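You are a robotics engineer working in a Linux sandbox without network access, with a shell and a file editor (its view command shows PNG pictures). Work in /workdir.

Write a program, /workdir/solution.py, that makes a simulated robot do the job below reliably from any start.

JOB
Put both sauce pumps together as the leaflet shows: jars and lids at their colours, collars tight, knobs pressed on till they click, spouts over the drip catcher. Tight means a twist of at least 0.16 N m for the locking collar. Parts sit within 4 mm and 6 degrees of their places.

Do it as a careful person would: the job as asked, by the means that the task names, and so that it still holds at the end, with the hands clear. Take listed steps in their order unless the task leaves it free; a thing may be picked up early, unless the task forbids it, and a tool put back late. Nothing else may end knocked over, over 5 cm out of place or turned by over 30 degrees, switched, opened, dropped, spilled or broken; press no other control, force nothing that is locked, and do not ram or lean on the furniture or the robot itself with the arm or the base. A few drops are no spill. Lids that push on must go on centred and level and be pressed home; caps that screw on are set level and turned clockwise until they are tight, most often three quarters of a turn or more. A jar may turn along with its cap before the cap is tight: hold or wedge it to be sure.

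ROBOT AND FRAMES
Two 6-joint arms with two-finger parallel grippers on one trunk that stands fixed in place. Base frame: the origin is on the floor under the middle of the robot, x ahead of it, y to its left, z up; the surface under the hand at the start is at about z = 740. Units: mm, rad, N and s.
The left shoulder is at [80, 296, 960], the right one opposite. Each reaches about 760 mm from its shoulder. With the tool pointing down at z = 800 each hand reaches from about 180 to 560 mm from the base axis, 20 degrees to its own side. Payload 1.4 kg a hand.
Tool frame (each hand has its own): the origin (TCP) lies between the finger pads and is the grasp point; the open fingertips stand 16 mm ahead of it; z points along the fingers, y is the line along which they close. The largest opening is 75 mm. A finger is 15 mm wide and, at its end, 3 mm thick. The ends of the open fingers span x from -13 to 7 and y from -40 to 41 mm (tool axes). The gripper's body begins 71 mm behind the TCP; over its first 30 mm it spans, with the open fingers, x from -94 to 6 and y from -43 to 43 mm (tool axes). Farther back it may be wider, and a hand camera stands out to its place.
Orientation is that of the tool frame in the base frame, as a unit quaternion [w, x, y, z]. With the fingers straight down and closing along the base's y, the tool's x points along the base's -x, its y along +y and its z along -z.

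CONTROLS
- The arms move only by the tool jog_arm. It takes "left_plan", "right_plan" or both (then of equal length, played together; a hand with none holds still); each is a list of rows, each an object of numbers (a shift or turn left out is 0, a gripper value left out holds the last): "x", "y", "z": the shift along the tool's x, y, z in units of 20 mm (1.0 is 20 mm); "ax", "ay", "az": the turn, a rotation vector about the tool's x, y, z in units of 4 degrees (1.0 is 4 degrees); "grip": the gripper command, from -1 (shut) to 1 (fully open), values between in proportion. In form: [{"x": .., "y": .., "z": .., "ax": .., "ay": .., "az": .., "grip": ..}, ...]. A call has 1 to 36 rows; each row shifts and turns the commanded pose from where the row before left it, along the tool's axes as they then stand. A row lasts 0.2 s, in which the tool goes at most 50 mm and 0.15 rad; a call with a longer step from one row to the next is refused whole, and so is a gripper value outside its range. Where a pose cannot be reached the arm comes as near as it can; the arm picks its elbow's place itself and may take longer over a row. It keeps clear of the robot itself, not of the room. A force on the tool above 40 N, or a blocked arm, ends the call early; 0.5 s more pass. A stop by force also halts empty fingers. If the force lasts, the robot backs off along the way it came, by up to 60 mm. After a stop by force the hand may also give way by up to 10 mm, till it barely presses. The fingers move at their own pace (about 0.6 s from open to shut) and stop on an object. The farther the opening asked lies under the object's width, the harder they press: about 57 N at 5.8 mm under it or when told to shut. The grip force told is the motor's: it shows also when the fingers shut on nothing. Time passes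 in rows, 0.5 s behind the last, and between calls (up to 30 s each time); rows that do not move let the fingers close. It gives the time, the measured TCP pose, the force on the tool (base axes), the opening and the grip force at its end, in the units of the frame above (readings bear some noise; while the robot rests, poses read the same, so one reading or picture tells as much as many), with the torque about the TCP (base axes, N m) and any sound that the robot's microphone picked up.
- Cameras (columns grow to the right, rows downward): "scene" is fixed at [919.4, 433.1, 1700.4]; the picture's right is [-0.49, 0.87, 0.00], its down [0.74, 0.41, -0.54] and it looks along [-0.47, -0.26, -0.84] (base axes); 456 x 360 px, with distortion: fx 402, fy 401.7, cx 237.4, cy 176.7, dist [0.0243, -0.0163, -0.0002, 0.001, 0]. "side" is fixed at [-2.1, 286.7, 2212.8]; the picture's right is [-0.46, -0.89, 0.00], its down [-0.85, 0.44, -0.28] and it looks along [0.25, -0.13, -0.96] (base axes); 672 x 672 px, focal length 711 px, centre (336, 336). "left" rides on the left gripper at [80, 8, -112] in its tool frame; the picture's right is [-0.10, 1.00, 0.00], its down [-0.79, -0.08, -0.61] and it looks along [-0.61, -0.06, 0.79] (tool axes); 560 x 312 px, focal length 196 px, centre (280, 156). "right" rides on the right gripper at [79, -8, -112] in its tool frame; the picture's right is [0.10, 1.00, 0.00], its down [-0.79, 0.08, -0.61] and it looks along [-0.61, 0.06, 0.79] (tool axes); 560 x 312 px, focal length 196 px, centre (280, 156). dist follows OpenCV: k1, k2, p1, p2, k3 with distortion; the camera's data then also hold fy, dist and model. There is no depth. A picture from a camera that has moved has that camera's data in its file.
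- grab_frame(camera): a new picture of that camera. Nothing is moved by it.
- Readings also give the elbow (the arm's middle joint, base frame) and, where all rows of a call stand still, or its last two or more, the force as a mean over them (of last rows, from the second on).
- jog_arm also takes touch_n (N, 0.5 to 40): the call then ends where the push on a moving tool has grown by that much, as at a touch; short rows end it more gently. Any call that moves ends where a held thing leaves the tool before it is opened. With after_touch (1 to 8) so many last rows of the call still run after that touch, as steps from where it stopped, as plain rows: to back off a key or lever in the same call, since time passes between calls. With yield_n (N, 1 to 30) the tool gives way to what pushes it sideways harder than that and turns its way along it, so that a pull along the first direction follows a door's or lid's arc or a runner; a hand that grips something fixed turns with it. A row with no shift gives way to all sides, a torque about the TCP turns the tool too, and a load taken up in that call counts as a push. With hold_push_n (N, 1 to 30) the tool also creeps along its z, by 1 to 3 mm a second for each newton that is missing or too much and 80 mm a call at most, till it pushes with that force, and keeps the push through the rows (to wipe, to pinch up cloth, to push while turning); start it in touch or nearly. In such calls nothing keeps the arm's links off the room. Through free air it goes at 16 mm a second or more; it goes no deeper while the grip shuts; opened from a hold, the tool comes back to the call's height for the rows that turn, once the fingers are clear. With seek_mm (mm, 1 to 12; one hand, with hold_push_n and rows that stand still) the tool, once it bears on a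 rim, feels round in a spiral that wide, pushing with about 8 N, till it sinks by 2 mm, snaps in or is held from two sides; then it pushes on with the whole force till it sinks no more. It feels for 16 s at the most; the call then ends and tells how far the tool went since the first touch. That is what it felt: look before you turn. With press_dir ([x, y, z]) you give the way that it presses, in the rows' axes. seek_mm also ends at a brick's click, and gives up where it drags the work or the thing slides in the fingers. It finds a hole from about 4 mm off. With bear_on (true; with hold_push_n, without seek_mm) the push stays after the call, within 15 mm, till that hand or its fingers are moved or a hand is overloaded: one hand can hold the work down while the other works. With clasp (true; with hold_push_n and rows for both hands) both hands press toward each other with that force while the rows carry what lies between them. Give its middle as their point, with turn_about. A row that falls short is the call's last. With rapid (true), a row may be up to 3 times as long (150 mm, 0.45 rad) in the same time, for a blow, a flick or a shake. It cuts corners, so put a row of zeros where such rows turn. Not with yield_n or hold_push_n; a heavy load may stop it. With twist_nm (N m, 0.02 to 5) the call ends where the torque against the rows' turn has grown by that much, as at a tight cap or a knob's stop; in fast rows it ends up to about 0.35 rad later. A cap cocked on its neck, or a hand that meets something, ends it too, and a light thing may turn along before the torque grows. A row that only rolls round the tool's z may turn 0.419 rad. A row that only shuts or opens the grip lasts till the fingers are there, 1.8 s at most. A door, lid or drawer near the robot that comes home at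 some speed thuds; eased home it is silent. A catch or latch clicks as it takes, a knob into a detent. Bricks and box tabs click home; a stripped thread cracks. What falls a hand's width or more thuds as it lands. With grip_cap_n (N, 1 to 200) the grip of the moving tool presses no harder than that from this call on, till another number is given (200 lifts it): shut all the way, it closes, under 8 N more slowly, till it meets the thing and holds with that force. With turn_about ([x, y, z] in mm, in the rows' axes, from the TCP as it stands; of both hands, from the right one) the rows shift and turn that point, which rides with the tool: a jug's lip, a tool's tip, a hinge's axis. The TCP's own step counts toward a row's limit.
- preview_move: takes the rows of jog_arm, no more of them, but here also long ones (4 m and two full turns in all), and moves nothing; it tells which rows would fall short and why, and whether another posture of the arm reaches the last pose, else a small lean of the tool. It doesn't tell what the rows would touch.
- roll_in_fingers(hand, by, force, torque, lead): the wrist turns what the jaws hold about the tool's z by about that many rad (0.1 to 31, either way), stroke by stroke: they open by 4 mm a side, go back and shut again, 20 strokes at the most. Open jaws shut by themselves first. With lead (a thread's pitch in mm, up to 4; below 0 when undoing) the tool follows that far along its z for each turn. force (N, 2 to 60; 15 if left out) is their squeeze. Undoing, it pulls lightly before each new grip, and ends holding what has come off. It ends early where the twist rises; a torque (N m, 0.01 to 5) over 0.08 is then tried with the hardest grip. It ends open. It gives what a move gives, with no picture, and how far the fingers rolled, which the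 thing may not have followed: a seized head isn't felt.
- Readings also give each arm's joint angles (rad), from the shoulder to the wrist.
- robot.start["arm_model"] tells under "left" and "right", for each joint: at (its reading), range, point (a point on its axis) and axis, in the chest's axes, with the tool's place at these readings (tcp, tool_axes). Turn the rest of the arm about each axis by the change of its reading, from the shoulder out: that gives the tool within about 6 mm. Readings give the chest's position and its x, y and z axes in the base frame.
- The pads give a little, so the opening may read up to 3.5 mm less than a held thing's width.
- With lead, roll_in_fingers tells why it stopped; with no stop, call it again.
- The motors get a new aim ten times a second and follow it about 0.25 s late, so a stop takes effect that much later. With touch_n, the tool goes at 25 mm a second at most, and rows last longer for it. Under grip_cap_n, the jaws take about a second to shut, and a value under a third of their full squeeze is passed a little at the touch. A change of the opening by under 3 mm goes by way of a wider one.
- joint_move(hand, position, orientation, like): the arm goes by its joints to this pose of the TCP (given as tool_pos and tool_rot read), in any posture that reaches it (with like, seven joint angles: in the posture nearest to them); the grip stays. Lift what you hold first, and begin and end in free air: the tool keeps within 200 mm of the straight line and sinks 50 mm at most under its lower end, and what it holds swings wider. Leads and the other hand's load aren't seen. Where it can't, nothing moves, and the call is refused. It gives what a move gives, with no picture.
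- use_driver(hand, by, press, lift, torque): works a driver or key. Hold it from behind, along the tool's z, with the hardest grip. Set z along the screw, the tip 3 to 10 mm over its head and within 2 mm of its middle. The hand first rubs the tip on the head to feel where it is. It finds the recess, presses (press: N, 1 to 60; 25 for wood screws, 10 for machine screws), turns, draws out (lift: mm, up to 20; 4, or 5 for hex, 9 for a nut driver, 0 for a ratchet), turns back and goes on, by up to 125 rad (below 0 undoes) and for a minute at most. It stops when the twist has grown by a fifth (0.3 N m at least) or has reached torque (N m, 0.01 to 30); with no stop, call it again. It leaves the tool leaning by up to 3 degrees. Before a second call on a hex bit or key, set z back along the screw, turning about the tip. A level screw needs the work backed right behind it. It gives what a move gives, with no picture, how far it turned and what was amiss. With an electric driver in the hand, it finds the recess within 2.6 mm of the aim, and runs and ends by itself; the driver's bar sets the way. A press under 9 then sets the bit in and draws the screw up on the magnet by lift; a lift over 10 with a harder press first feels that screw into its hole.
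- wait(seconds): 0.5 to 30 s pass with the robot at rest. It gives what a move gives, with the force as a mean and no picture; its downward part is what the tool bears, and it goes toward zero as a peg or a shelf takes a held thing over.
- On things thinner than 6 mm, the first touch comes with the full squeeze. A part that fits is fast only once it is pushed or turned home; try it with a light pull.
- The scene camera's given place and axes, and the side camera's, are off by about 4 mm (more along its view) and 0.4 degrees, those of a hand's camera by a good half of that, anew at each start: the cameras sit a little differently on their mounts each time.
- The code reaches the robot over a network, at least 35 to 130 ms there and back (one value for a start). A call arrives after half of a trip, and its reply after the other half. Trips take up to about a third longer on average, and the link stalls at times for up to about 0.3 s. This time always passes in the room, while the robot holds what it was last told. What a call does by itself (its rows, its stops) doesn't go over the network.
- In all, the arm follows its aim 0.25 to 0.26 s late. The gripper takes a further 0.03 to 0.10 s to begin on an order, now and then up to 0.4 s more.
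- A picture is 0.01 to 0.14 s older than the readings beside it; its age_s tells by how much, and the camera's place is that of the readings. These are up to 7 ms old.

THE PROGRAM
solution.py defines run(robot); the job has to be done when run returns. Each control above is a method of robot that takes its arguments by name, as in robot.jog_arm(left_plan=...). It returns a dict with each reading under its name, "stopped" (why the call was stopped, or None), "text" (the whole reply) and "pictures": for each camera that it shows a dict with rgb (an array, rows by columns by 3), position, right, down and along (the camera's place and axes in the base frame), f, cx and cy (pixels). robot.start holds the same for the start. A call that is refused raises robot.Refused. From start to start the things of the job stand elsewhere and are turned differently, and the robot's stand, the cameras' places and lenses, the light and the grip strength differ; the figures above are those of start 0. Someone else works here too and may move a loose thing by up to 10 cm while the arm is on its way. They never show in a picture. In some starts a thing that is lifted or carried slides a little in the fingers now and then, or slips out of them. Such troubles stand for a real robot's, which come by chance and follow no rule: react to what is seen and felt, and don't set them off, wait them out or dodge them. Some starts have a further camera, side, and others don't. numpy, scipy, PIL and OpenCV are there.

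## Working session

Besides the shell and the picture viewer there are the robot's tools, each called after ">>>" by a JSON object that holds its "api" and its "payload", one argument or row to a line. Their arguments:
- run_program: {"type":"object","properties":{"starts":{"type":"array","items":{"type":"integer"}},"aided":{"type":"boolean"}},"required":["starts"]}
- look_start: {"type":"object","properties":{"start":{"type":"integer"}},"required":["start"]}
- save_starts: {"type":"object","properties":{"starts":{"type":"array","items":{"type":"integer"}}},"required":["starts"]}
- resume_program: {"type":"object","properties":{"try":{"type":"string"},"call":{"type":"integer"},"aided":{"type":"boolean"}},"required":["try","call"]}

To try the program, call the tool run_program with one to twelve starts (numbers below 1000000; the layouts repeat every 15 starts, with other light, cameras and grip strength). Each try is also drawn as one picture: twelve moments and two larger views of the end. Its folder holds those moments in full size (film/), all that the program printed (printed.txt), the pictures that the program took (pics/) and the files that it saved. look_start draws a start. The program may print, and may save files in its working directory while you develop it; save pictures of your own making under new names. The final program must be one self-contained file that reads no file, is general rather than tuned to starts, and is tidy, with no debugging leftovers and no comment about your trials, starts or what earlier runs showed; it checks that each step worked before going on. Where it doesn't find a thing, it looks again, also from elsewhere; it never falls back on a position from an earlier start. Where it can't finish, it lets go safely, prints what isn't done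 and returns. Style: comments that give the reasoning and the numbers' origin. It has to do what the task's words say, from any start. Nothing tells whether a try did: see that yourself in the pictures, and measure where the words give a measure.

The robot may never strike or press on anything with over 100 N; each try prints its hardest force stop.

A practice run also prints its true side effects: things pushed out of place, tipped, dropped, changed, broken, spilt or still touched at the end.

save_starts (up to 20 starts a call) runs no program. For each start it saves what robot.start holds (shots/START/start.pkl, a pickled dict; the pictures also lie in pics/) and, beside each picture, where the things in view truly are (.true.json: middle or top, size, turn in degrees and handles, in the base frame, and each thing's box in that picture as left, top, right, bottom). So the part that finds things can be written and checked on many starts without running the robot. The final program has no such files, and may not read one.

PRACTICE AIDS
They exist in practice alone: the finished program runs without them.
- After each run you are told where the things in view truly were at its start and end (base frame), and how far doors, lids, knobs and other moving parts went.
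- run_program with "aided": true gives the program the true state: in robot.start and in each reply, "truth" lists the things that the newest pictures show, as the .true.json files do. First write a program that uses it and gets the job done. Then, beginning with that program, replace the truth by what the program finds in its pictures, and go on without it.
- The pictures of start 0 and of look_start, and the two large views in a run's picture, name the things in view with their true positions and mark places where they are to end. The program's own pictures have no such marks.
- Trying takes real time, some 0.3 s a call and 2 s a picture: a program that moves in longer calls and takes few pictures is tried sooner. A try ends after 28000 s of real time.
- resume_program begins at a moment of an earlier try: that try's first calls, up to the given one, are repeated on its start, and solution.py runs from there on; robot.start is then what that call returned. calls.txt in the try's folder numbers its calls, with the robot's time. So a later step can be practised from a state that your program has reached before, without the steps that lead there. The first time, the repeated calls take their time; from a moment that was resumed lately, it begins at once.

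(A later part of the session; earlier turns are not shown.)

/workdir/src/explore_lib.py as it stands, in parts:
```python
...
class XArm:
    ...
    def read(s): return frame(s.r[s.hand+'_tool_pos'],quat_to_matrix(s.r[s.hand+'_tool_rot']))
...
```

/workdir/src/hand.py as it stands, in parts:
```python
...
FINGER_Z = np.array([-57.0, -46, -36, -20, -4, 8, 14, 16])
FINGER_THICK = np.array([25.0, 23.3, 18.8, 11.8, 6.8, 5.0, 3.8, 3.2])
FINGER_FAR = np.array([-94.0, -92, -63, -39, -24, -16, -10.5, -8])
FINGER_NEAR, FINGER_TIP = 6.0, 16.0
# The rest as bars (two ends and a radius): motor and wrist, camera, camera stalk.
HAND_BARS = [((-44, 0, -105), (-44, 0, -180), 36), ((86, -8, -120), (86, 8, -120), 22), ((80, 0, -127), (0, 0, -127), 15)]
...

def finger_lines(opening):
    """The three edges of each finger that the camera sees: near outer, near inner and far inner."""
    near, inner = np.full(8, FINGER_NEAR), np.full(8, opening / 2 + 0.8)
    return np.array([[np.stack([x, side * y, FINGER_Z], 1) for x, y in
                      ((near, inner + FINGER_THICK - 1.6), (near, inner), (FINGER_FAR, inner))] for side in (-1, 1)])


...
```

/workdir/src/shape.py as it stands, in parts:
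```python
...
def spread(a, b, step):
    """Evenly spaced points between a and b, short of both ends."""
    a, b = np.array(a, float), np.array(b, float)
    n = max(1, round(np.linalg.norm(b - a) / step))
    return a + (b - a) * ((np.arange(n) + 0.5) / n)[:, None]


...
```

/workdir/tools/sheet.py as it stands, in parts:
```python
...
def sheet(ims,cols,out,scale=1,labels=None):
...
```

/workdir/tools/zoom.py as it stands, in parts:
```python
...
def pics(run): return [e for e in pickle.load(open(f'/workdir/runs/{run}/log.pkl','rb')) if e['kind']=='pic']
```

View /workdir/start0/pics/000_side.png

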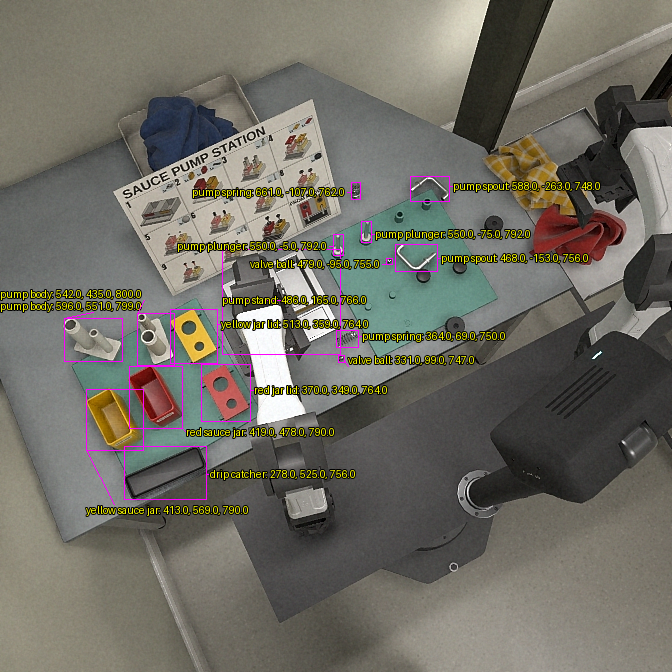

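```bash
cd /workdir; head -c 14000 view/truth.txt; ls view | head -50; ls runs
```

```text
== start 0
   drip catcher [278, 525, 756] [160.0, 50.0, 18.0] 87 12 [740, 772] 
   pump body [542, 435, 800] [46.0, 96.0, 104.0] 87 0 [748, 852] 
   pump body [596, 551, 799] [46.0, 96.0, 104.0] -44 8 [740, 857] 
   pump plunger [550, -75, 792] [21.0, 21.0, 89.0] -90 0 [748, 837] 
   pump plunger [550, -5, 792] [21.0, 21.0, 89.0] -90 0 [748, 837] 
   pump spout [468, -153, 756] [18.0, 80.0, 68.0] -76 95 [744, 769] 
   pump spout [588, -263, 748] [18.0, 80.0, 68.0] 105 95 [736, 761] 
   pump spring [364, 69, 750] [21.0, 21.0, 45.0] -178 90 [737, 763] 
   pump spring [661, -107, 762] [21.0, 21.0, 45.0] -80 0 [740, 785] 
   pump stand [486, 165, 766] [190.0, 187.0, 52.0] -90 0 [740, 792] 
   red jar lid [370, 349, 764] [56.0, 106.0, 9.0] -86 0 [760, 769] 
   red sauce jar [419, 478, 790] [54.0, 104.0, 85.0] -86 0 [748, 833] 
   valve ball [331, 99, 747] [14.0, 14.0, 14.0] -24 0 [740, 754] 
   valve ball [479, -95, 755] [14.0, 14.0, 14.0] 65 0 [748, 762] 
   yellow jar lid [513, 359, 764] [56.0, 106.0, 9.0] -86 0 [760, 769] 
   yellow sauce jar [413, 569, 790] [54.0, 104.0, 85.0] -86 0 [748, 833] 
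== start 1
   drip catcher [377, 505, 757]  -90 0 [748, 766] 
   pump body [620, 633, 797]  38 6 [740, 854] 
   pump body [671, 499, 796]  -4 15 [739, 852] 
   pump plunger [600, -75, 792]  -90 0 [748, 837] 
   pump plunger [600, -5, 792]  -90 0 [748, 837] 
   pump spout [566, -183, 756]  14 95 [744, 769] 
   pump spout [616, -327, 748]  175 95 [736, 761] 
   pump spring [360, 152, 762]  -72 0 [740, 785] 
   pump spring [495, -90, 770]  102 0 [748, 793] 
   pump stand [558, 174, 766]  -89 0 [740, 792] 
   red jar lid [420, 345, 764]  -90 0 [760, 769] 
   red sauce jar [489, 528, 790]  -19 0 [748, 833] 
   valve ball [365, 114, 747]  -93 0 [740, 754] 
   valve ball [467, -23, 755]  -2 0 [748, 762] 
   yellow jar lid [563, 345, 764]  -90 0 [760, 769] 
   yellow sauce jar [485, 676, 782]  142 0 [740, 825] 
== start 2
   drip catcher [277, 505, 757]  -90 0 [748, 766] 
   pump body [490, 655, 792]  -79 0 [740, 844] 
   pump body [609, 470, 792]  -20 0 [740, 844] 
   pump plunger [500, -75, 792]  -90 0 [748, 837] 
   pump plunger [500, -5, 792]  -90 0 [748, 837] 
   pump spout [580, -342, 748]  50 95 [736, 761] 
   pump spout [661, -211, 748]  -14 95 [736, 761] 
   pump spring [245, 73, 750]  -7 90 [737, 763] 
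   pump spring [302, 62, 750]  -176 90 [737, 763] 
   pump stand [432, 181, 766]  -87 0 [740, 792] 
   red jar lid [320, 345, 764]  -90 0 [760, 769] 
   red sauce jar [365, 505, 790]  -162 0 [748, 833] 
   valve ball [280, 85, 747]  26 29 [736, 758] 
   valve ball [326, -313, 747]  97 0 [740, 754] 
   yellow jar lid [463, 345, 764]  -90 0 [760, 769] 
   yellow sauce jar [334, 685, 782]  -6 0 [740, 825] 
== start 3
   drip catcher [336, 548, 757]  91 0 [748, 766] 
   pump body [611, 434, 798]  124 8 [740, 857] 
   pump body [676, 631, 792]  41 0 [740, 844] 
   pump plunger [550, -125, 792]  -90 0 [748, 837] 
   pump plunger [550, -55, 792]  -90 0 [748, 837] 
   pump spout [498, -176, 756]  -173 95 [744, 769] 
   pump spout [583, -277, 752]  122 88 [735, 768] 
   pump spring [314, 147, 762]  -35 0 [740, 785] 
   pump spring [349, 199, 762]  138 0 [740, 785] 
   pump stand [488, 107, 766]  -97 0 [740, 792] 
   red jar lid [370, 295, 764]  -90 0 [760, 769] 
   red sauce jar [427, 420, 790]  -90 0 [748, 833] 
   valve ball [280, 23, 747]  148 0 [740, 754] 
   valve ball [505, -38, 755]  101 0 [748, 762] 
   yellow jar lid [513, 295, 764]  -90 0 [760, 769] 
   yellow sauce jar [485, 603, 782]  -107 0 [740, 825] 
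== start 4
   drip catcher [377, 405, 757]  -90 0 [748, 766] 
   pump body [634, 367, 800]  -172 0 [748, 852] 
   pump body [704, 566, 792]  158 0 [740, 844] 
   pump plunger [600, -175, 792]  -90 0 [748, 837] 
   pump plunger [600, -105, 792]  -90 0 [748, 837] 
   pump spout [577, -265, 782]  -90 4 [746, 819] 
   pump spout [643, -308, 752]  158 96 [734, 770] 
   pump spring [313, -245, 762]  88 0 [740, 785] 
   pump spring [505, -157, 770]  -100 0 [748, 793] 
   pump stand [521, 51, 766]  -175 0 [740, 792] 
   red jar lid [420, 245, 764]  -90 0 [760, 769] 
   red sauce jar [477, 333, 790]  104 0 [748, 833] 
   valve ball [356, -212, 755]  100 0 [748, 762] 
   valve ball [504, -297, 755]  -96 0 [748, 762] 
   yellow jar lid [563, 245, 764]  -90 0 [760, 769] 
   yellow sauce jar [521, 507, 790]  123 9 [740, 840] 
== start 5
   drip catcher [368, 414, 757]  -93 0 [748, 766] 
   locking collar [339, -258, 756]  160 20 [738, 774] 
   pump body [651, 392, 798]  -95 8 [740, 857] 
   pump body [658, 495, 798]  -46 8 [740, 856] 
   pump plunger [600, -175, 792]  -90 0 [748, 837] 
   pump plunger [600, -105, 792]  -90 0 [748, 837] 
   pump spout [537, -340, 756]  -65 95 [744, 769] 
   pump spout [605, -230, 756]  -125 95 [744, 769] 
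   pump spring [417, -99, 770]  -36 0 [748, 793] 
   pump spring [564, -255, 770]  -175 0 [748, 793] 
   pump stand [501, 75, 766]  -94 0 [740, 792] 
   red jar lid [404, 252, 764]  -93 0 [760, 769] 
   red sauce jar [466, 374, 790]  -93 0 [748, 833] 
   valve ball [547, -49, 747]  -112 130 [737, 757] 
   yellow jar lid [547, 246, 764]  -93 0 [760, 769] 
   yellow sauce jar [509, 520, 789]  -22 7 [740, 838] 
== start 6
   drip catcher [261, 534, 757]  -95 0 [748, 766] 
   pump body [486, 604, 800]  -23 0 [748, 852] 
   pump body [497, 485, 800]  167 0 [748, 852] 
   pump plunger [500, -75, 792]  -90 0 [748, 837] 
   pump plunger [500, -5, 792]  -90 0 [748, 837] 
   pump spout [406, -314, 748]  -55 95 [736, 761] 
   pump spout [561, -181, 752]  -167 84 [731, 772] 
   pump spring [212, -165, 762]  -80 0 [740, 785] 
   pump spring [451, -105, 770]  59 0 [748, 793] 
   pump stand [402, 169, 766]  -90 0 [740, 792] 
   red jar lid [291, 371, 764]  -95 0 [760, 769] 
   red sauce jar [358, 491, 790]  -95 0 [748, 833] 
   valve ball [426, -11, 755]  -84 0 [748, 762] 
   valve ball [491, -247, 755]  -66 0 [748, 762] 
   yellow jar lid [434, 360, 764]  -95 0 [760, 769] 
   yellow sauce jar [365, 583, 790]  -95 0 [748, 833] 
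== start 7
   drip catcher [256, 412, 757]  -103 0 [748, 766] 
   pump body [506, 412, 800]  -170 0 [748, 852] 
   pump body [596, 355, 792]  -152 0 [740, 844] 
   pump plunger [500, -175, 792]  -90 0 [748, 837] 
   pump plunger [500, -105, 792]  -90 0 [748, 837] 
   pump spout [557, -296, 756]  -69 94 [744, 768] 
   pump spout [616, -403, 748]  -115 95 [736, 761] 
   pump spring [230, -296, 762]  163 0 [740, 785] 
   pump spring [268, -410, 750]  -4 90 [737, 763] 
   pump stand [437, 67, 766]  -93 0 [740, 792] 
   red jar lid [321, 260, 764]  -93 0 [760, 769] 
   red sauce jar [384, 382, 790]  -93 0 [748, 833] 
   valve ball [486, -415, 747]  -9 0 [740, 754] 
   valve ball [502, -63, 747]  16 0 [740, 754] 
   yellow jar lid [464, 253, 764]  -93 0 [760, 769] 
   yellow sauce jar [423, 547, 782]  95 0 [740, 825] 
== start 8
   drip catcher [262, 465, 757]  -82 0 [748, 766] 
   pump body [560, 553, 797]  -114 5 [740, 853] 
   pump body [633, 441, 792]  70 0 [740, 844] 
   pump plunger [500, -125, 792]  -90 0 [748, 837] 
   pump plunger [500, -55, 792]  -90 0 [748, 837] 
   pump spout [510, -242, 756]  90 95 [744, 769] 
   pump spout [525, -334, 752]  97 87 [734, 769] 
   pump spring [210, -60, 762]  -169 0 [740, 785] 
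   pump spring [350, -259, 770]  -105 0 [748, 793] 
   pump stand [387, 100, 766]  -89 0 [740, 792] 
   red jar lid [326, 312, 764]  -82 0 [760, 769] 
   red sauce jar [366, 443, 790]  -82 0 [748, 833] 
   valve ball [300, -167, 755]  -2 0 [748, 762] 
   valve ball [543, -136, 755]  -8 0 [748, 762] 
   yellow jar lid [467, 331, 764]  -82 0 [760, 769] 
   yellow sauce jar [344, 593, 788]  43 6 [740, 837] 
== start 9
   drip catcher [313, 415, 757]  97 0 [748, 766] 
   pump body [562, 472, 800]  167 0 [748, 852] 
   pump body [701, 387, 792]  -169 0 [740, 844] 
   pump plunger [550, -175, 792]  -90 0 [748, 837] 
   pump plunger [550, -105, 792]  -90 0 [748, 837] 
   pump spout [471, -360, 752]  170 84 [737, 766] 
   pump spout [519, -240, 756]  -116 95 [744, 769] 
   pump spring [552, -58, 762]  155 0 [740, 785] 
   pump spring [579, 122, 762]  27 0 [740, 785] 
   pump stand [383, 66, 766]  -87 0 [740, 792] 
   red jar lid [363, 282, 764]  -86 0 [760, 769] 
   red sauce jar [405, 383, 790]  -175 0 [748, 833] 
   valve ball [527, 3, 747]  -145 0 [740, 754] 
   valve ball [678, -222, 747]  -173 0 [740, 754] 
   yellow jar lid [506, 292, 764]  -86 0 [760, 769] 
   yellow sauce jar [382, 586, 787]  10 5 [740, 834] 
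== start 10
   drip catcher [298, 396, 757]  -94 0 [748, 766] 
   pump body [539, 370, 800]  -90 0 [748, 852] 
   pump body [662, 373, 792]  -134 0 [740, 844] 
   pump plunger [555, -172, 792]  -90 0 [748, 837] 
   pump plunger [555, -102, 792]  -90 0 [748, 837] 
   pump spout [472, -463, 748]  -7 95 [736, 761] 
   pump spout [504, -276, 756]  -72 95 [744, 769] 
   pump spring [358, 117, 762]  -3 0 [740, 785] 
   pump spring [419, -147, 770]  -91 0 [748, 793] 
   pump stand [497, 76, 766]  -90 0 [740, 792] 
   red jar lid [370, 245, 764]  -90 0 [760, 769] 
   red sauce jar [400, 371, 790]  94 0 [748, 833] 
   valve ball [337, -259, 755]  154 0 [748, 762] 
   valve ball [523, -219, 755]  -137 0 [748, 762] 
   yellow jar lid [513, 245, 764]  -90 0 [760, 769] 
   yellow sauce jar [534, 554, 782]  -103 0 [740, 825] 
== start 11
   drip catcher [333, 556, 757]  -91 0 [748, 766] 
   pump body [545, 517, 800]  -91 0 [748, 852] 
   pump body [578, 619, 800]  -25 0 [748, 852] 
   pump plunger [563, -18, 792]  -91 0 [748, 837] 
   pump plunger [565, 52, 792]  -91 0 [748, 837] 
   pump spout [532, -217, 752]  70 92 [735, 768] 
   pump spout [580, -115, 756]  -54 95 [744, 769] 
   pump spring [370, 313, 762]  -53 0 [740, 785] 
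   pump spring [481, -152, 770]  -12 0 [748, 793] 
   pump stand [505, 223, 766]  -93 0 [740, 792] 
   red jar lid [374, 395, 764]  -91 0 [760, 769] 
   red sauce jar [433, 519, 790]  -91 0 [748, 833] 
   valve ball [267, 220, 747]  157 0 [740, 754] 
   valve ball [428, -32, 755]  -124 0 [748, 762] 
   yellow jar lid [517, 393, 764]  -91 0 [760, 769] 
   yellow sauce jar [445, 656, 790]  -1 9 [740, 840] 
== start 12
   drip catcher [373, 466, 757]  -92 0 [748, 766] 
   pump body [615, 445, 800]  172 0 [748, 852] 
   pump body [761, 433, 792]  165 0 [740, 844] 
   pump plunger [599, -119, 792]  -90 0 [748, 837] 
   pump plunger [599, -49, 792]  -90 0 [748, 837] 
   pump spout [541, -281, 756]  -15 95 [744, 769] 
   pump spout [638, -410, 748]  -15 95 [736, 761] 
   pump spring [398, 90, 762]  -165 0 [740, 785] 
   pump spring [420, -283, 770]  -43 0 [748, 793] 
   pump stand [544, 114, 766]  -101 0 [740, 792] 
   red jar lid [410, 304, 764]  -92 0 [760, 769] 
   red sauce jar [503, 407, 790]  10 0 [748, 833] 
   valve ball [424, -60, 755]  -119 0 [748, 762] 
   valve ball [616, -175, 755]  -100 0 [748, 762] 
   yellow jar lid [553, 299, 764]  -92 0 [760, 769] 
   yellow sauce jar [498, 532, 790]  -49 0 [748, 833] 
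== start 13
   drip catcher [183, 488, 755]  87 12 [740, 769] 
   pump body [484, 437, 800]  152 0 [748, 852] 
   pump body [606, 552, 792]  152 0 [740, 844] 
   pump plunger [450, -125, 792]  -90 0 [748, 837] 
   pump plunger [450, -55, 792]  -90 0 [748, 837] 
   pump spout [483, -320, 750]  121 98 [736, 764] 
   pump spout [505, -190, 754]  164 97 [733, 774] 
   pump spring [220, -382, 762]  52 0 [740, 785] 
   pump spring [498, 159, 762]  -12 0 [740, 785] 
   pump stand [296, 118, 766]  -18 0 [740, 792] 
   red jar lid [270, 295, 764]  -90 0 [760, 769] 
   red sauce jar [327, 420, 790]  -90 0 [748, 833] 
   valve ball [174, -32, 747]  -65 0 [740, 754] 
   valve ball [266, -60, 755]  -174 0 [748, 762] 
   yellow jar lid [413, 295, 764]  -90 0 [760, 769] 
   yellow sauce jar [288, 636, 782]  -71 0 [740, 825] 
== start 14
   drip catcher [258, 501, 757]  -92 0 [748, 766] 
   pump body [496, 558, 800]  -178 0 [748, 852] 
   pump body [504, 448, 800]  -101 0 [748, 852] 
   pump plunger [500, -125, 792]  -90 0 [748, 837] 
   pump plunger [500, -55, 792]  -90 0 [748, 837] 
   pump spout [438, -174, 756]  -116 95 [744, 769] 
   pump spout [609, -323, 748]  43 95 [736, 761] 
   pump spring [257, -115, 770]  116 0 [748, 793] 
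   pump spring [348, 8, 750]  -179 90 [735, 765] 
   pump stand [459, 123, 766]  -84 0 [740, 792] 
   red jar lid [296, 340, 764]  -92 0 [760, 769] 
   red sauce jar [388, 441, 790]  -1 0 [748, 833] 
   valve ball [231, 261, 747]  -51 0 [740, 754] 
   valve ball [447, -301, 755]  63 0 [748, 762] 
   yellow jar lid [439, 335, 764]  -92 0 [760, 769] 
   yellow sauce jar [360, 555, 790]  -92 0 [748, 833] 
a.png
b.png
cams0.pkl
det_006_start0.pkl
det_007_start1.pkl
det_007_start11.pkl
det_007_start12.pkl
det_007_start13.pkl
det_007_start14.pkl
det_007_start2.pkl
det_007_start3.pkl
det_007_start4.pkl
det_007_start5.pkl
det_007_start7.pkl
det_007_start8.pkl
det_007_start9.pkl
errdata.pkl
reg.pkl
scenes.png
sides.png
state.pkl
state_1.0.pkl
state_2.0.pkl
truth.txt
002_start0
003_start0
004_start10
004_start6
004_start7
005_start0
005_start13
006_start0
007_start1
007_start11
007_start12
007_start13
007_start14
007_start2
007_start3
007_start4
007_start5
007_start7
007_start8
007_start9
```

```bash
cd /workdir; cat tools/zoom.py tools/sheet.py; ls runs/002_start0 runs/002_start0/pics | head -60; ls runs/005_start0/pics | head -40; cat runs/005_start0/calls.txt | head -30
```

```text
import sys,pickle,numpy as np,cv2
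sys.path.insert(0,'/workdir/tools')
from sheet import sheet
def crop(im,x0,y0,x1,y1,s,gamma=1,grid=20):
    c=im[y0:y1,x0:x1]
    if gamma!=1: c=(255*(c/255.)**gamma).astype(np.uint8)
    c=cv2.resize(np.ascontiguousarray(c),None,fx=s,fy=s,interpolation=cv2.INTER_CUBIC)
    if grid:
        for x in range((x0+grid-1)//grid*grid,x1,grid):
            X=int((x-x0+.5)*s); cv2.line(c,(X,0),(X,6),(0,255,255),1); cv2.putText(c,str(x),(X-10,18),0,.35,(0,255,255),1)
        for y in range((y0+grid-1)//grid*grid,y1,grid):
            Y=int((y-y0+.5)*s); cv2.line(c,(0,Y),(6,Y),(0,255,255),1); cv2.putText(c,str(y),(7,Y+4),0,.35,(0,255,255),1)
    return c
def pics(run): return [e for e in pickle.load(open(f'/workdir/runs/{run}/log.pkl','rb')) if e['kind']=='pic']
import sys,pickle,numpy as np,cv2
def sheet(ims,cols,out,scale=1,labels=None):
    ims=[cv2.resize(np.ascontiguousarray(i),None,fx=scale,fy=scale,interpolation=cv2.INTER_CUBIC if scale>=1 else cv2.INTER_AREA) if scale!=1 else i.copy() for i in ims]
    h=max(i.shape[0] for i in ims);w=max(i.shape[1] for i in ims)
    W=np.zeros((h*((len(ims)+cols-1)//cols),w*cols,3),np.uint8)
    for k,i in enumerate(ims):
        i=np.ascontiguousarray(i)
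        if labels: cv2.putText(i,str(labels[k]),(3,14),0,.5,(0,0,0),3);cv2.putText(i,str(labels[k]),(3,14),0,.5,(255,255,0),1)
        W[k//cols*h:k//cols*h+i.shape[0],k%cols*w:k%cols*w+i.shape[1]]=i
    cv2.imwrite(out,W[...,::-1])
if __name__=='__main__':
    L=[e for e in pickle.load(open(sys.argv[1]+'/log.pkl','rb')) if e['kind']=='pic']
    idx=eval(sys.argv[2]); idx=[i for i in idx if i<len(L)]
    sheet([L[i]['pic']['rgb'] for i in idx],int(sys.argv[3]),'/workdir/view/a.png',float(sys.argv[4]),[f"{i} {L[i]['tag']}" for i in idx])
runs/002_start0:
calls.txt
film
film.png
pics
printed.txt
solution.py

runs/002_start0/pics:
000_left.json
000_left.png
000_right.json
000_right.png
000_scene.json
000_scene.png
000_side.json
000_side.png
048_left.json
048_left.png
049_left.json
049_left.png
050_scene.json
050_scene.png
000_left.json
000_left.png
000_right.json
000_right.png
000_scene.json
000_scene.png
000_side.json
000_side.png
005_left.json
005_left.png
1 0.8 s joint_move
2 1.9 s jog_arm
3 2.7 s joint_move
4 4.3 s jog_arm
5 4.4 s grab_frame
```

```bash
cd /workdir; cat > /tmp/l.py <<'E'
import sys;sys.path.insert(0,'/workdir/tools')
from zoom import *
L=pics('003_start0'); print([(i,e['tag']) for i,e in enumerate(L)])
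E
python3 /tmp/l.py
```

```text
[(0, 'stand'), (1, 'stand'), (2, 'stand'), (3, 'stand'), (4, 'stand'), (5, 'stand'), (6, 'lid'), (7, 'lid'), (8, 'lid'), (9, 'jar'), (10, 'jar'), (11, 'body'), (12, 'body'), (13, 'body'), (14, 'catcher'), (15, 'spring'), (16, 'leaf'), (17, 'leaf'), (18, 'leaf'), (19, 'leaf'), (20, 'mat'), (21, 'mat'), (22, 'spout'), (23, 'spout'), (24, 'plunger'), (25, 'plunger'), (26, 'knob'), (27, 'collar'), (28, 'collar')]
```

```bash
cd /workdir; cat > /tmp/l.py <<'E'
import sys;sys.path.insert(0,'/workdir/tools')
from zoom import *
L=pics('003_start0')
sheet([L[i]['pic']['rgb'] for i in (16,17,18,19)],2,'/workdir/view/a.png',1.7)
sheet([L[i]['pic']['rgb'] for i in (2,9,11,22,25,27)],2,'/workdir/view/b.png',1.5)
E
python3 /tmp/l.py
```

```text
(no output)
```

View /workdir/view/a.png

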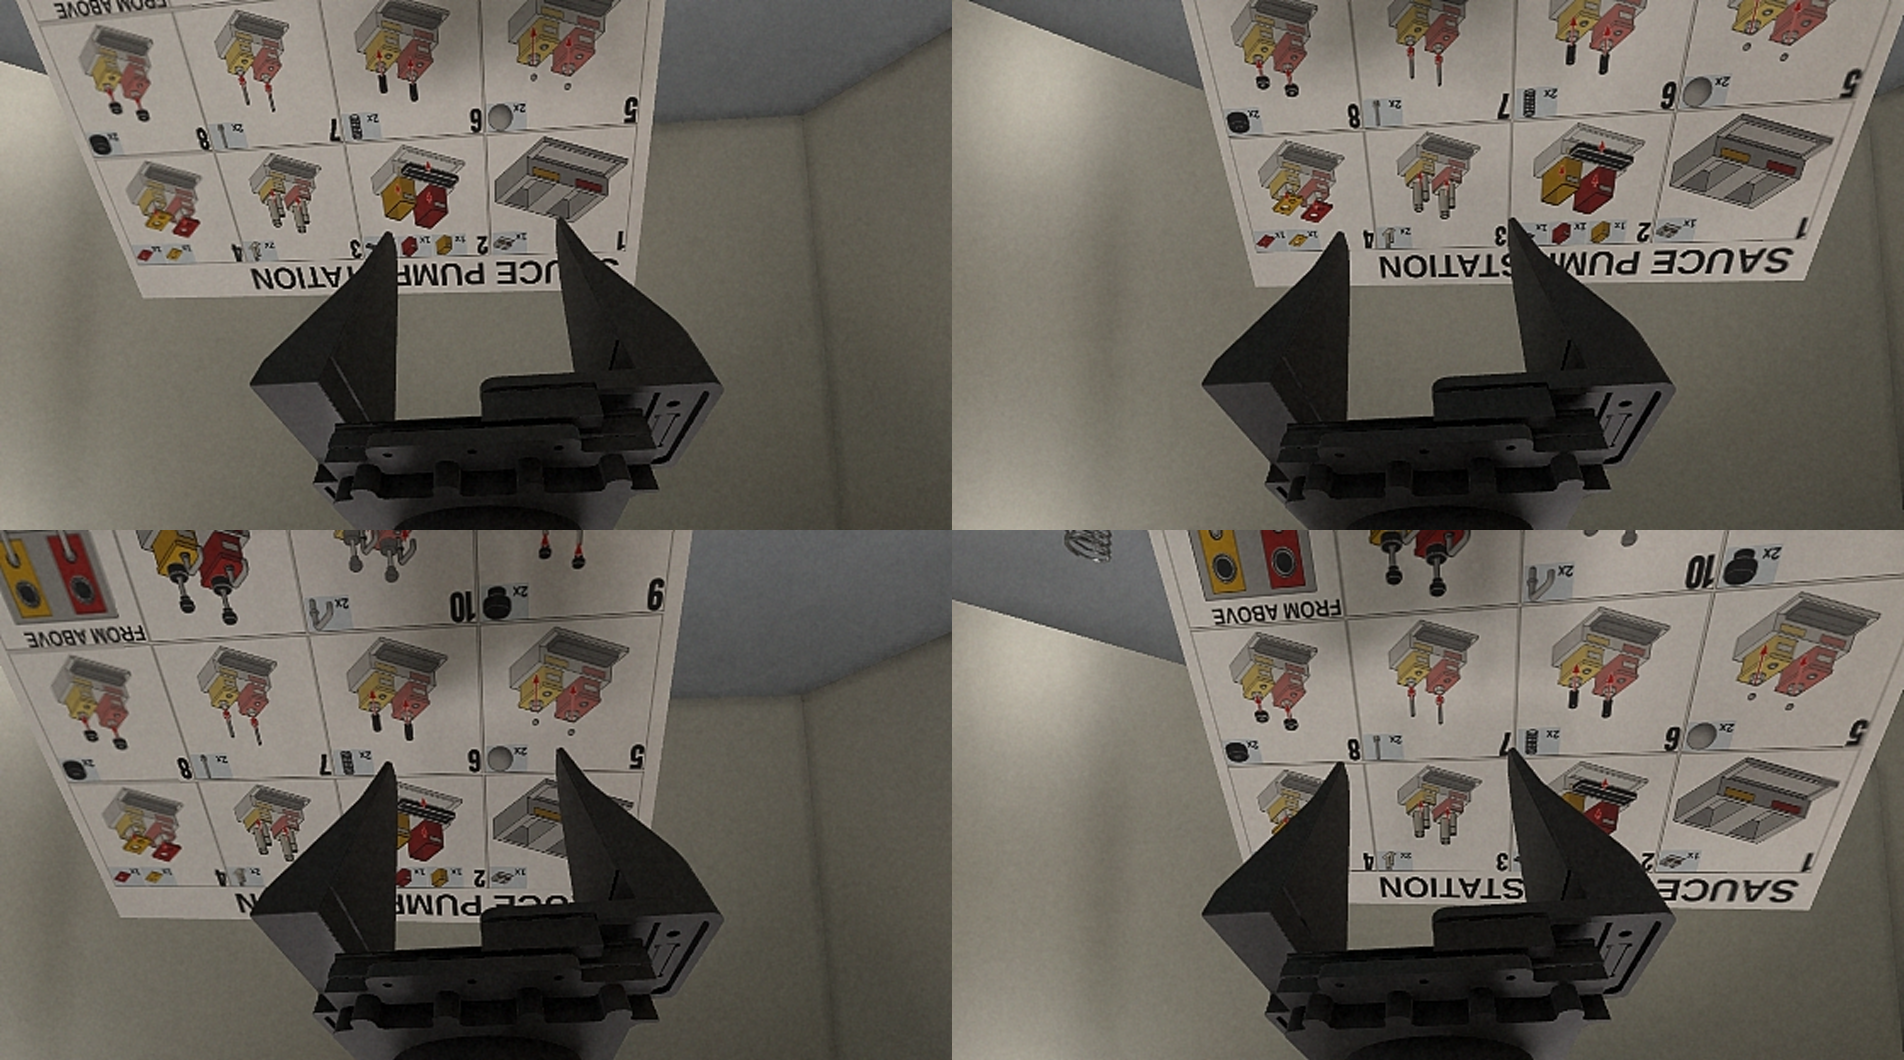

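View /workdir/view/b.png

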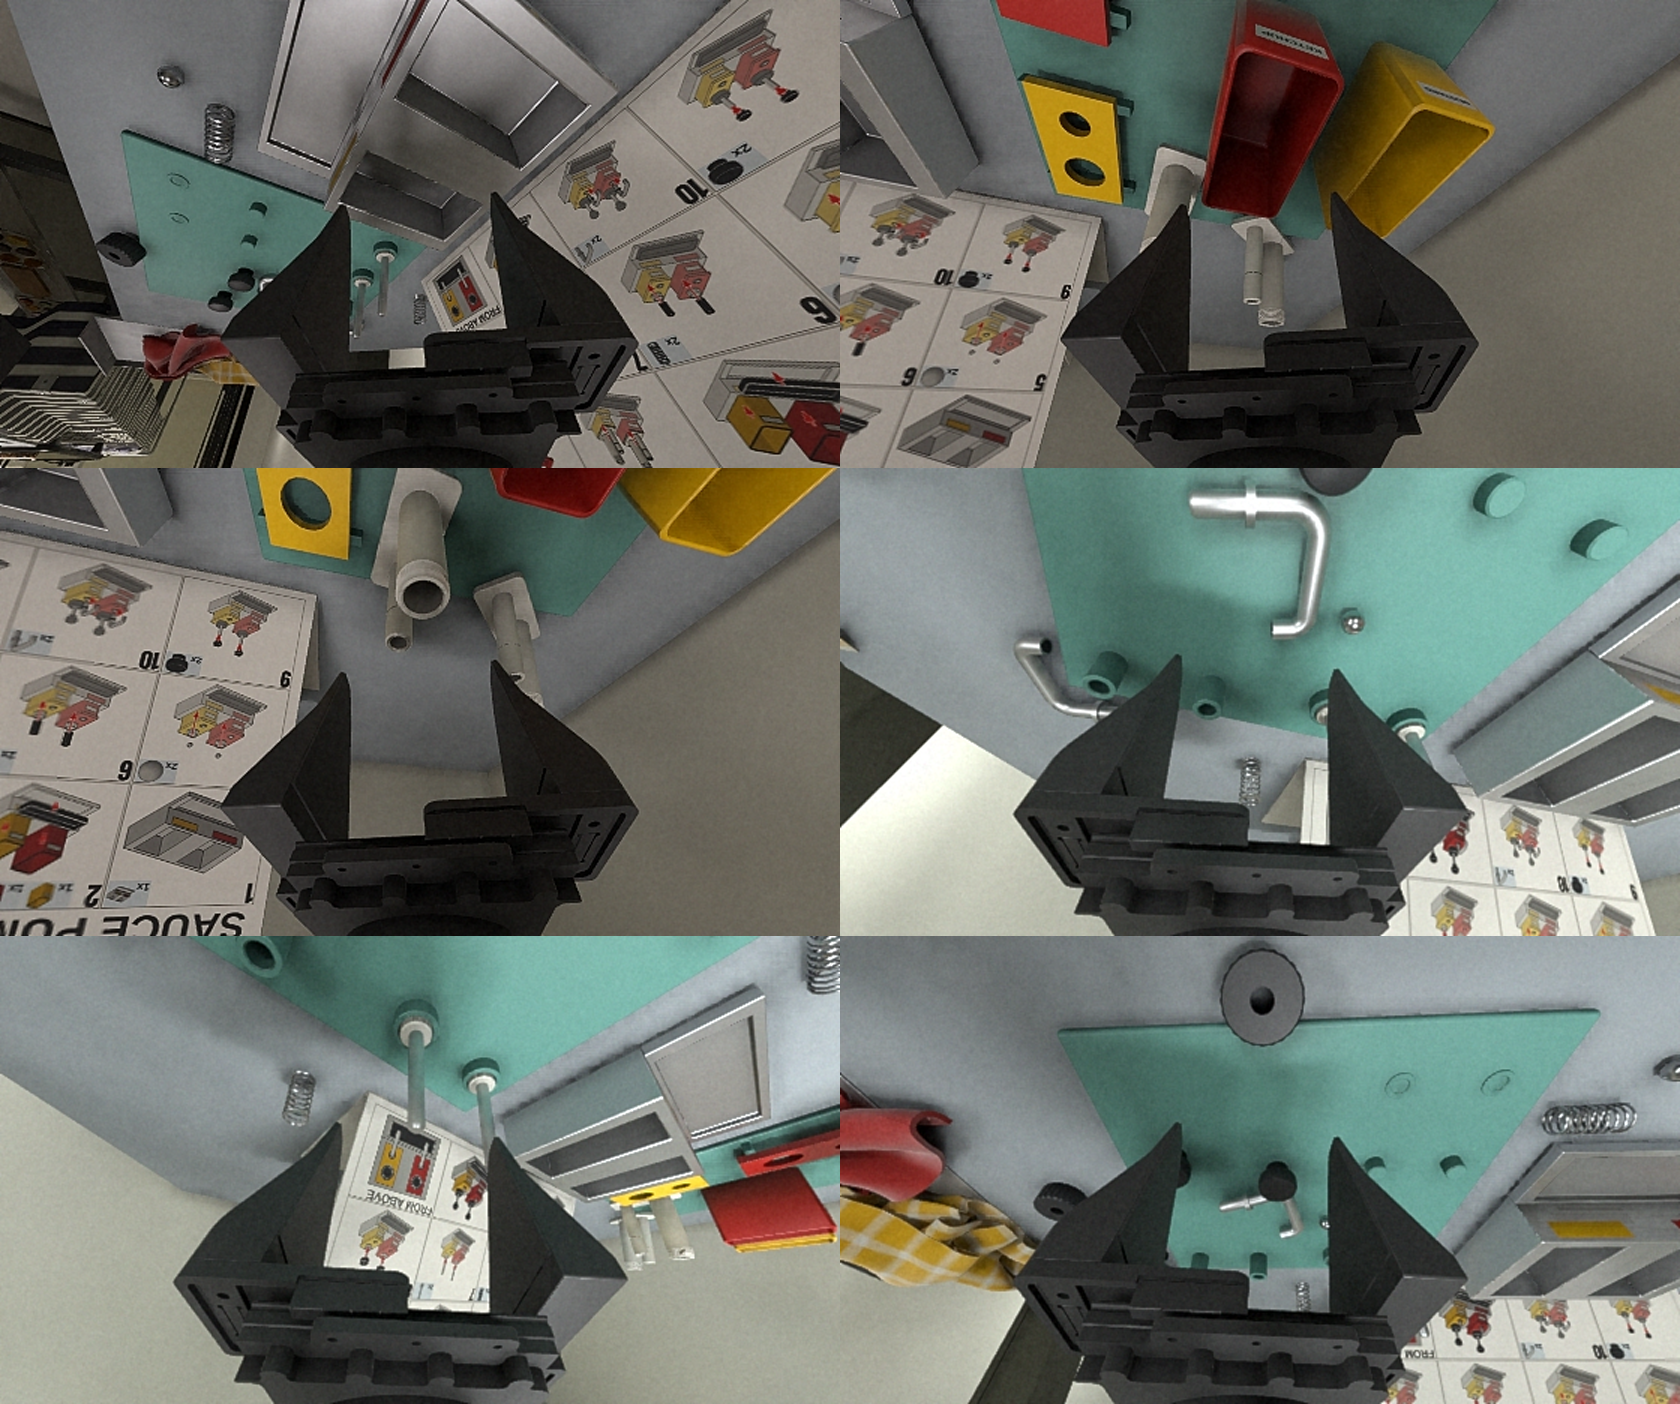

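```bash
cd /workdir
python3 - <<'E'
import re
s=open('src/hand.py').read()
a=s.index('# The rest as bars'); b=s.index('def finger_lines')
new='''

def finger_points():
    """Points on one finger, from its pad outward, each with the room that it is to keep: little at the tip."""
    points = []
    for z in (16, 13, 9, 5, 0, -6, -13, -20, -28, -37, -46, -57, -66):
        far, thick, room = np.interp(z, FINGER_Z, FINGER_FAR), np.interp(z, FINGER_Z, FINGER_THICK), 1.2 + 0.06 * (16 - z)
        for x in np.linspace(far, FINGER_NEAR, math.ceil((FINGER_NEAR - far) / (3.5 + 0.09 * (16 - z))) + 1):
            points += [(x, y, z, room) for y in np.linspace(room, max(thick, room), 2 + (thick > 12))]
    return np.array(points)


def body_points():
    """The same for the gripper's body (a box), the motor, the camera and its stalk (round bars)."""
    box = np.stack(np.meshgrid(np.linspace(-92, 4, 9), np.linspace(-42, 42, 8), np.linspace(-100, -62, 4)), -1)
    points = [(*p, 9) for p in box.reshape(-1, 3) if abs(p[0] + 44) > 45 or abs(p[1]) > 40 or p[2] > -63]
    for a, b, radius in (((-44, 0, -100), (-44, 0, -190), 44), ((86, -16, -120), (86, 16, -120), 30), ((80, 0, -127), (0, 0, -127), 22)):
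        points += [(*p, radius) for p in spread(a, b, 15)]
    return np.array(points)


FINGER_POINTS, BODY_POINTS = finger_points(), body_points()
# The corners that come lowest when the tool is tilted, with their room.
HAND_CORNERS = np.array([(x, s * y, z, room) for s in (-1, 1) for x, y, z, room in (
    (6, 12, 16, 1.2), (-8, 12, 16, 1.2), (-16, 12, 8, 1.7), (-92, 42, -46, 5), (-92, 42, -62, 9), (86, 16, -120, 30))])


def hand_points(opening):
    """Points on the whole hand (tool axes), with their room in a fourth column."""
    finger = FINGER_POINTS + [0, opening / 2, 0, 0]
    return np.vstack([finger, finger * [1, -1, 1, 1], BODY_POINTS])


'''
s=s[:a].rstrip('\n')+'\n'+new+s[b:]
open('src/hand.py','w').write(s)
E
grep -n "finger_distance\|body_distance" -r src tools | head; cat runs/005_start13/printed.txt | cut -c1-220 | head -40; cat src/x2.py | head -70 | cut -c1-200
```

```text
Traceback (most recent call last):
  File "solution.py", line 355, in run
    snap(a,'survey')
    ~~~~^^^^^^^^^^^^
  File "solution.py", line 340, in snap
    r=robot.grab_frame(camera=a.hand); a.take(r)
                                       ~~~~~~^^^
  File "solution.py", line 219, in take
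    self.read = frame(reply[self.hand + '_tool_pos'], quat_to_matrix(reply[self.hand + '_tool_rot']))
                      ~~~~~^^^^^^^^^^^^^^^^^^^^^^^^^
KeyError: 'left_tool_pos'
def run(robot):
    log=[]; A={h:XArm(robot,h,log) for h in SIDE}
    truth=robot.start['truth']; rng=np.random.default_rng(1)
    def get(n,i=0): return np.array([t for t in truth if t['name']==n][i]['centre'])
    px=get('pump plunger'); mat=np.array([px[0]-105,px[1]-120,748]); st=get('pump stand')
    def ok(h,T,zmin):
        P=apply(T,HANDPTS)
        return joint_room(h,T)>0.04 and P[:,2].min()>zmin and P[:,0].max()<px[0]+50
    def visit(h,tag,T,zmin):
        a=A[h]; via=[]
        for X in (a.cmd,T):
            lo=apply(X,HANDPTS)[:,2].min(); via.append(shifted(X,UP*max(0,875-lo)))
        q0,q1=inverse(h,via[0]),inverse(h,via[1])
        if q0 is None or q1 is None: return False
        n=int(np.abs(q1-q0).max()/.3)+1
        mid=[forward(h,q0+(q1-q0)*k/n)[0] for k in range(n+1)]
        if min(apply(X,HANDPTS)[:,2].min() for X in mid)<862 or max(apply(X,HANDPTS)[:,0].max() for X in mid)>px[0]+60: return False
        a.go(*mid,T); a.snap(tag); return True
    def some(h,tag,target,n,d,el,zmin):
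        for k in range(n):
            for tries in range(3000):
                az0=math.degrees(math.atan2(*(np.array(target)-arm_base(h))[1::-1]))
                T=view_pose(h,target,rng.uniform(*d),az0+rng.uniform(-110,110),rng.uniform(*el),rng.uniform(70,110),rng.uniform(-25,25))
                if ok(h,T,zmin) and visit(h,tag,T,zmin): break
    for h in SIDE: A[h].jm(A[h].read())
    t0=time.time(); print(t0)
    try:
        A['right'].go(frame([250,-450,960],DOWN))
        some('left','stand',st,16,(200,330),(50,90),865)
        some('left','lmat',mat+[0,580,30],12,(220,330),(50,90),870)
        some('left','mat',mat+[-30,60,0],5,(250,330),(45,80),865)
        # small moves: backlash
        a=A['left']; T=frame(st+[-70,30,130],rot_y(-10)@DOWN); visit('left','small',T,0)
        for d in [(0,6,0),(0,12,0),(0,6,0),(0,0,0),(0,-6,0),(0,0,0),(8,0,0),(16,0,0),(8,0,0),(0,0,0),(0,0,-10),(0,0,-20),(0,0,-10),(0,0,0)]:
            a.go(shifted(T,d)); a.snap('small')
        for g in (4,8,4,0,-4,0):
            a.go(T@frame(R=rot_z(g))); a.snap('small')
        for g in (0.6,0.2,-.2,-.6,-1,1):
            a.jog([{'grip':g},{},{}]); a.snap('grip')
        A['left'].go(frame([250,450,960],DOWN))
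        some('right','mat',mat,18,(200,330),(50,90),855)
        some('right','stand',st+[0,-50,0],5,(280,380),(40,80),865)
        for n in ('pump spring','pump spout'):
            for i in (0,1): some('right',n,get(n,i),2,(150,185),(55,85),800)
        a=A['right']; T=frame(mat+[-70,0,130],DOWN); visit('right','small',T,0)
        for g in (0.6,0.2,-.2,-.6,-1,1):
            a.jog([{'grip':g},{},{}]); a.snap('grip')
        # look at the other hand
        A['right'].go(frame([330,-130,930],DOWN))
        l=A['left']; l.go(frame([300,200,960],DOWN))
        Tv=view_pose('left',[330,-130,990],250,-90,25,80)
        print('view',joint_room('left',Tv),Tv[:3,3])
        l.jm(Tv); 
        for g in (0,45,90,-45,-90):
            A['right'].go(frame([330,-130,930],rot_z(g)@DOWN)) if g!=-45 else A['right'].go(frame([330,-130,930],DOWN),frame([330,-130,930],rot_z(g)@DOWN))
            l.r=A['right'].r; l.snap('other')
        A['right'].go(frame([280,-400,930],DOWN))
        l.jm(frame([300,200,960],DOWN))
        # the stand
        yaw=[t for t in truth if t['name']=='pump stand'][0]['yaw']
        S=frame([st[0],st[1],740],rot_z(yaw)); G=frame(apply(S,[0,10,44]),rot_z(yaw+90)@DOWN)
        l.go(shifted(G,UP*60)); l.snap('pre'); r=robot.wait(seconds=1); print(r['left_contact_force'])
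        l.go(G,step=20,touch_n=12); l.snap('at'); print(l.r['left_tool_pos'],G[:3,3])
        l.jog([{'grip':-1},{},{}]); print(l.r['left_grip_width'],l.r['left_grip_force'])
        l.go(shifted(l.cmd,UP*40),step=10); r=robot.wait(seconds=1); print(r['left_contact_force'],r['left_torque'],r['left_tool_pos']); l.snap('up')
        l.go(shifted(l.cmd,[-70,0,0]),step=15); r=robot.wait(seconds=1); print(r['left_contact_force'],r['left_torque'],r['left_tool_pos']); l.snap('up')
        l.go(shifted(l.cmd,UP*-42),step=10); l.jog([{'grip':1},{},{}]); l.go(shifted(l.cmd,UP*100))
    finally:
        pickle.dump(log,open('log.pkl','wb')); print(time.time())
```

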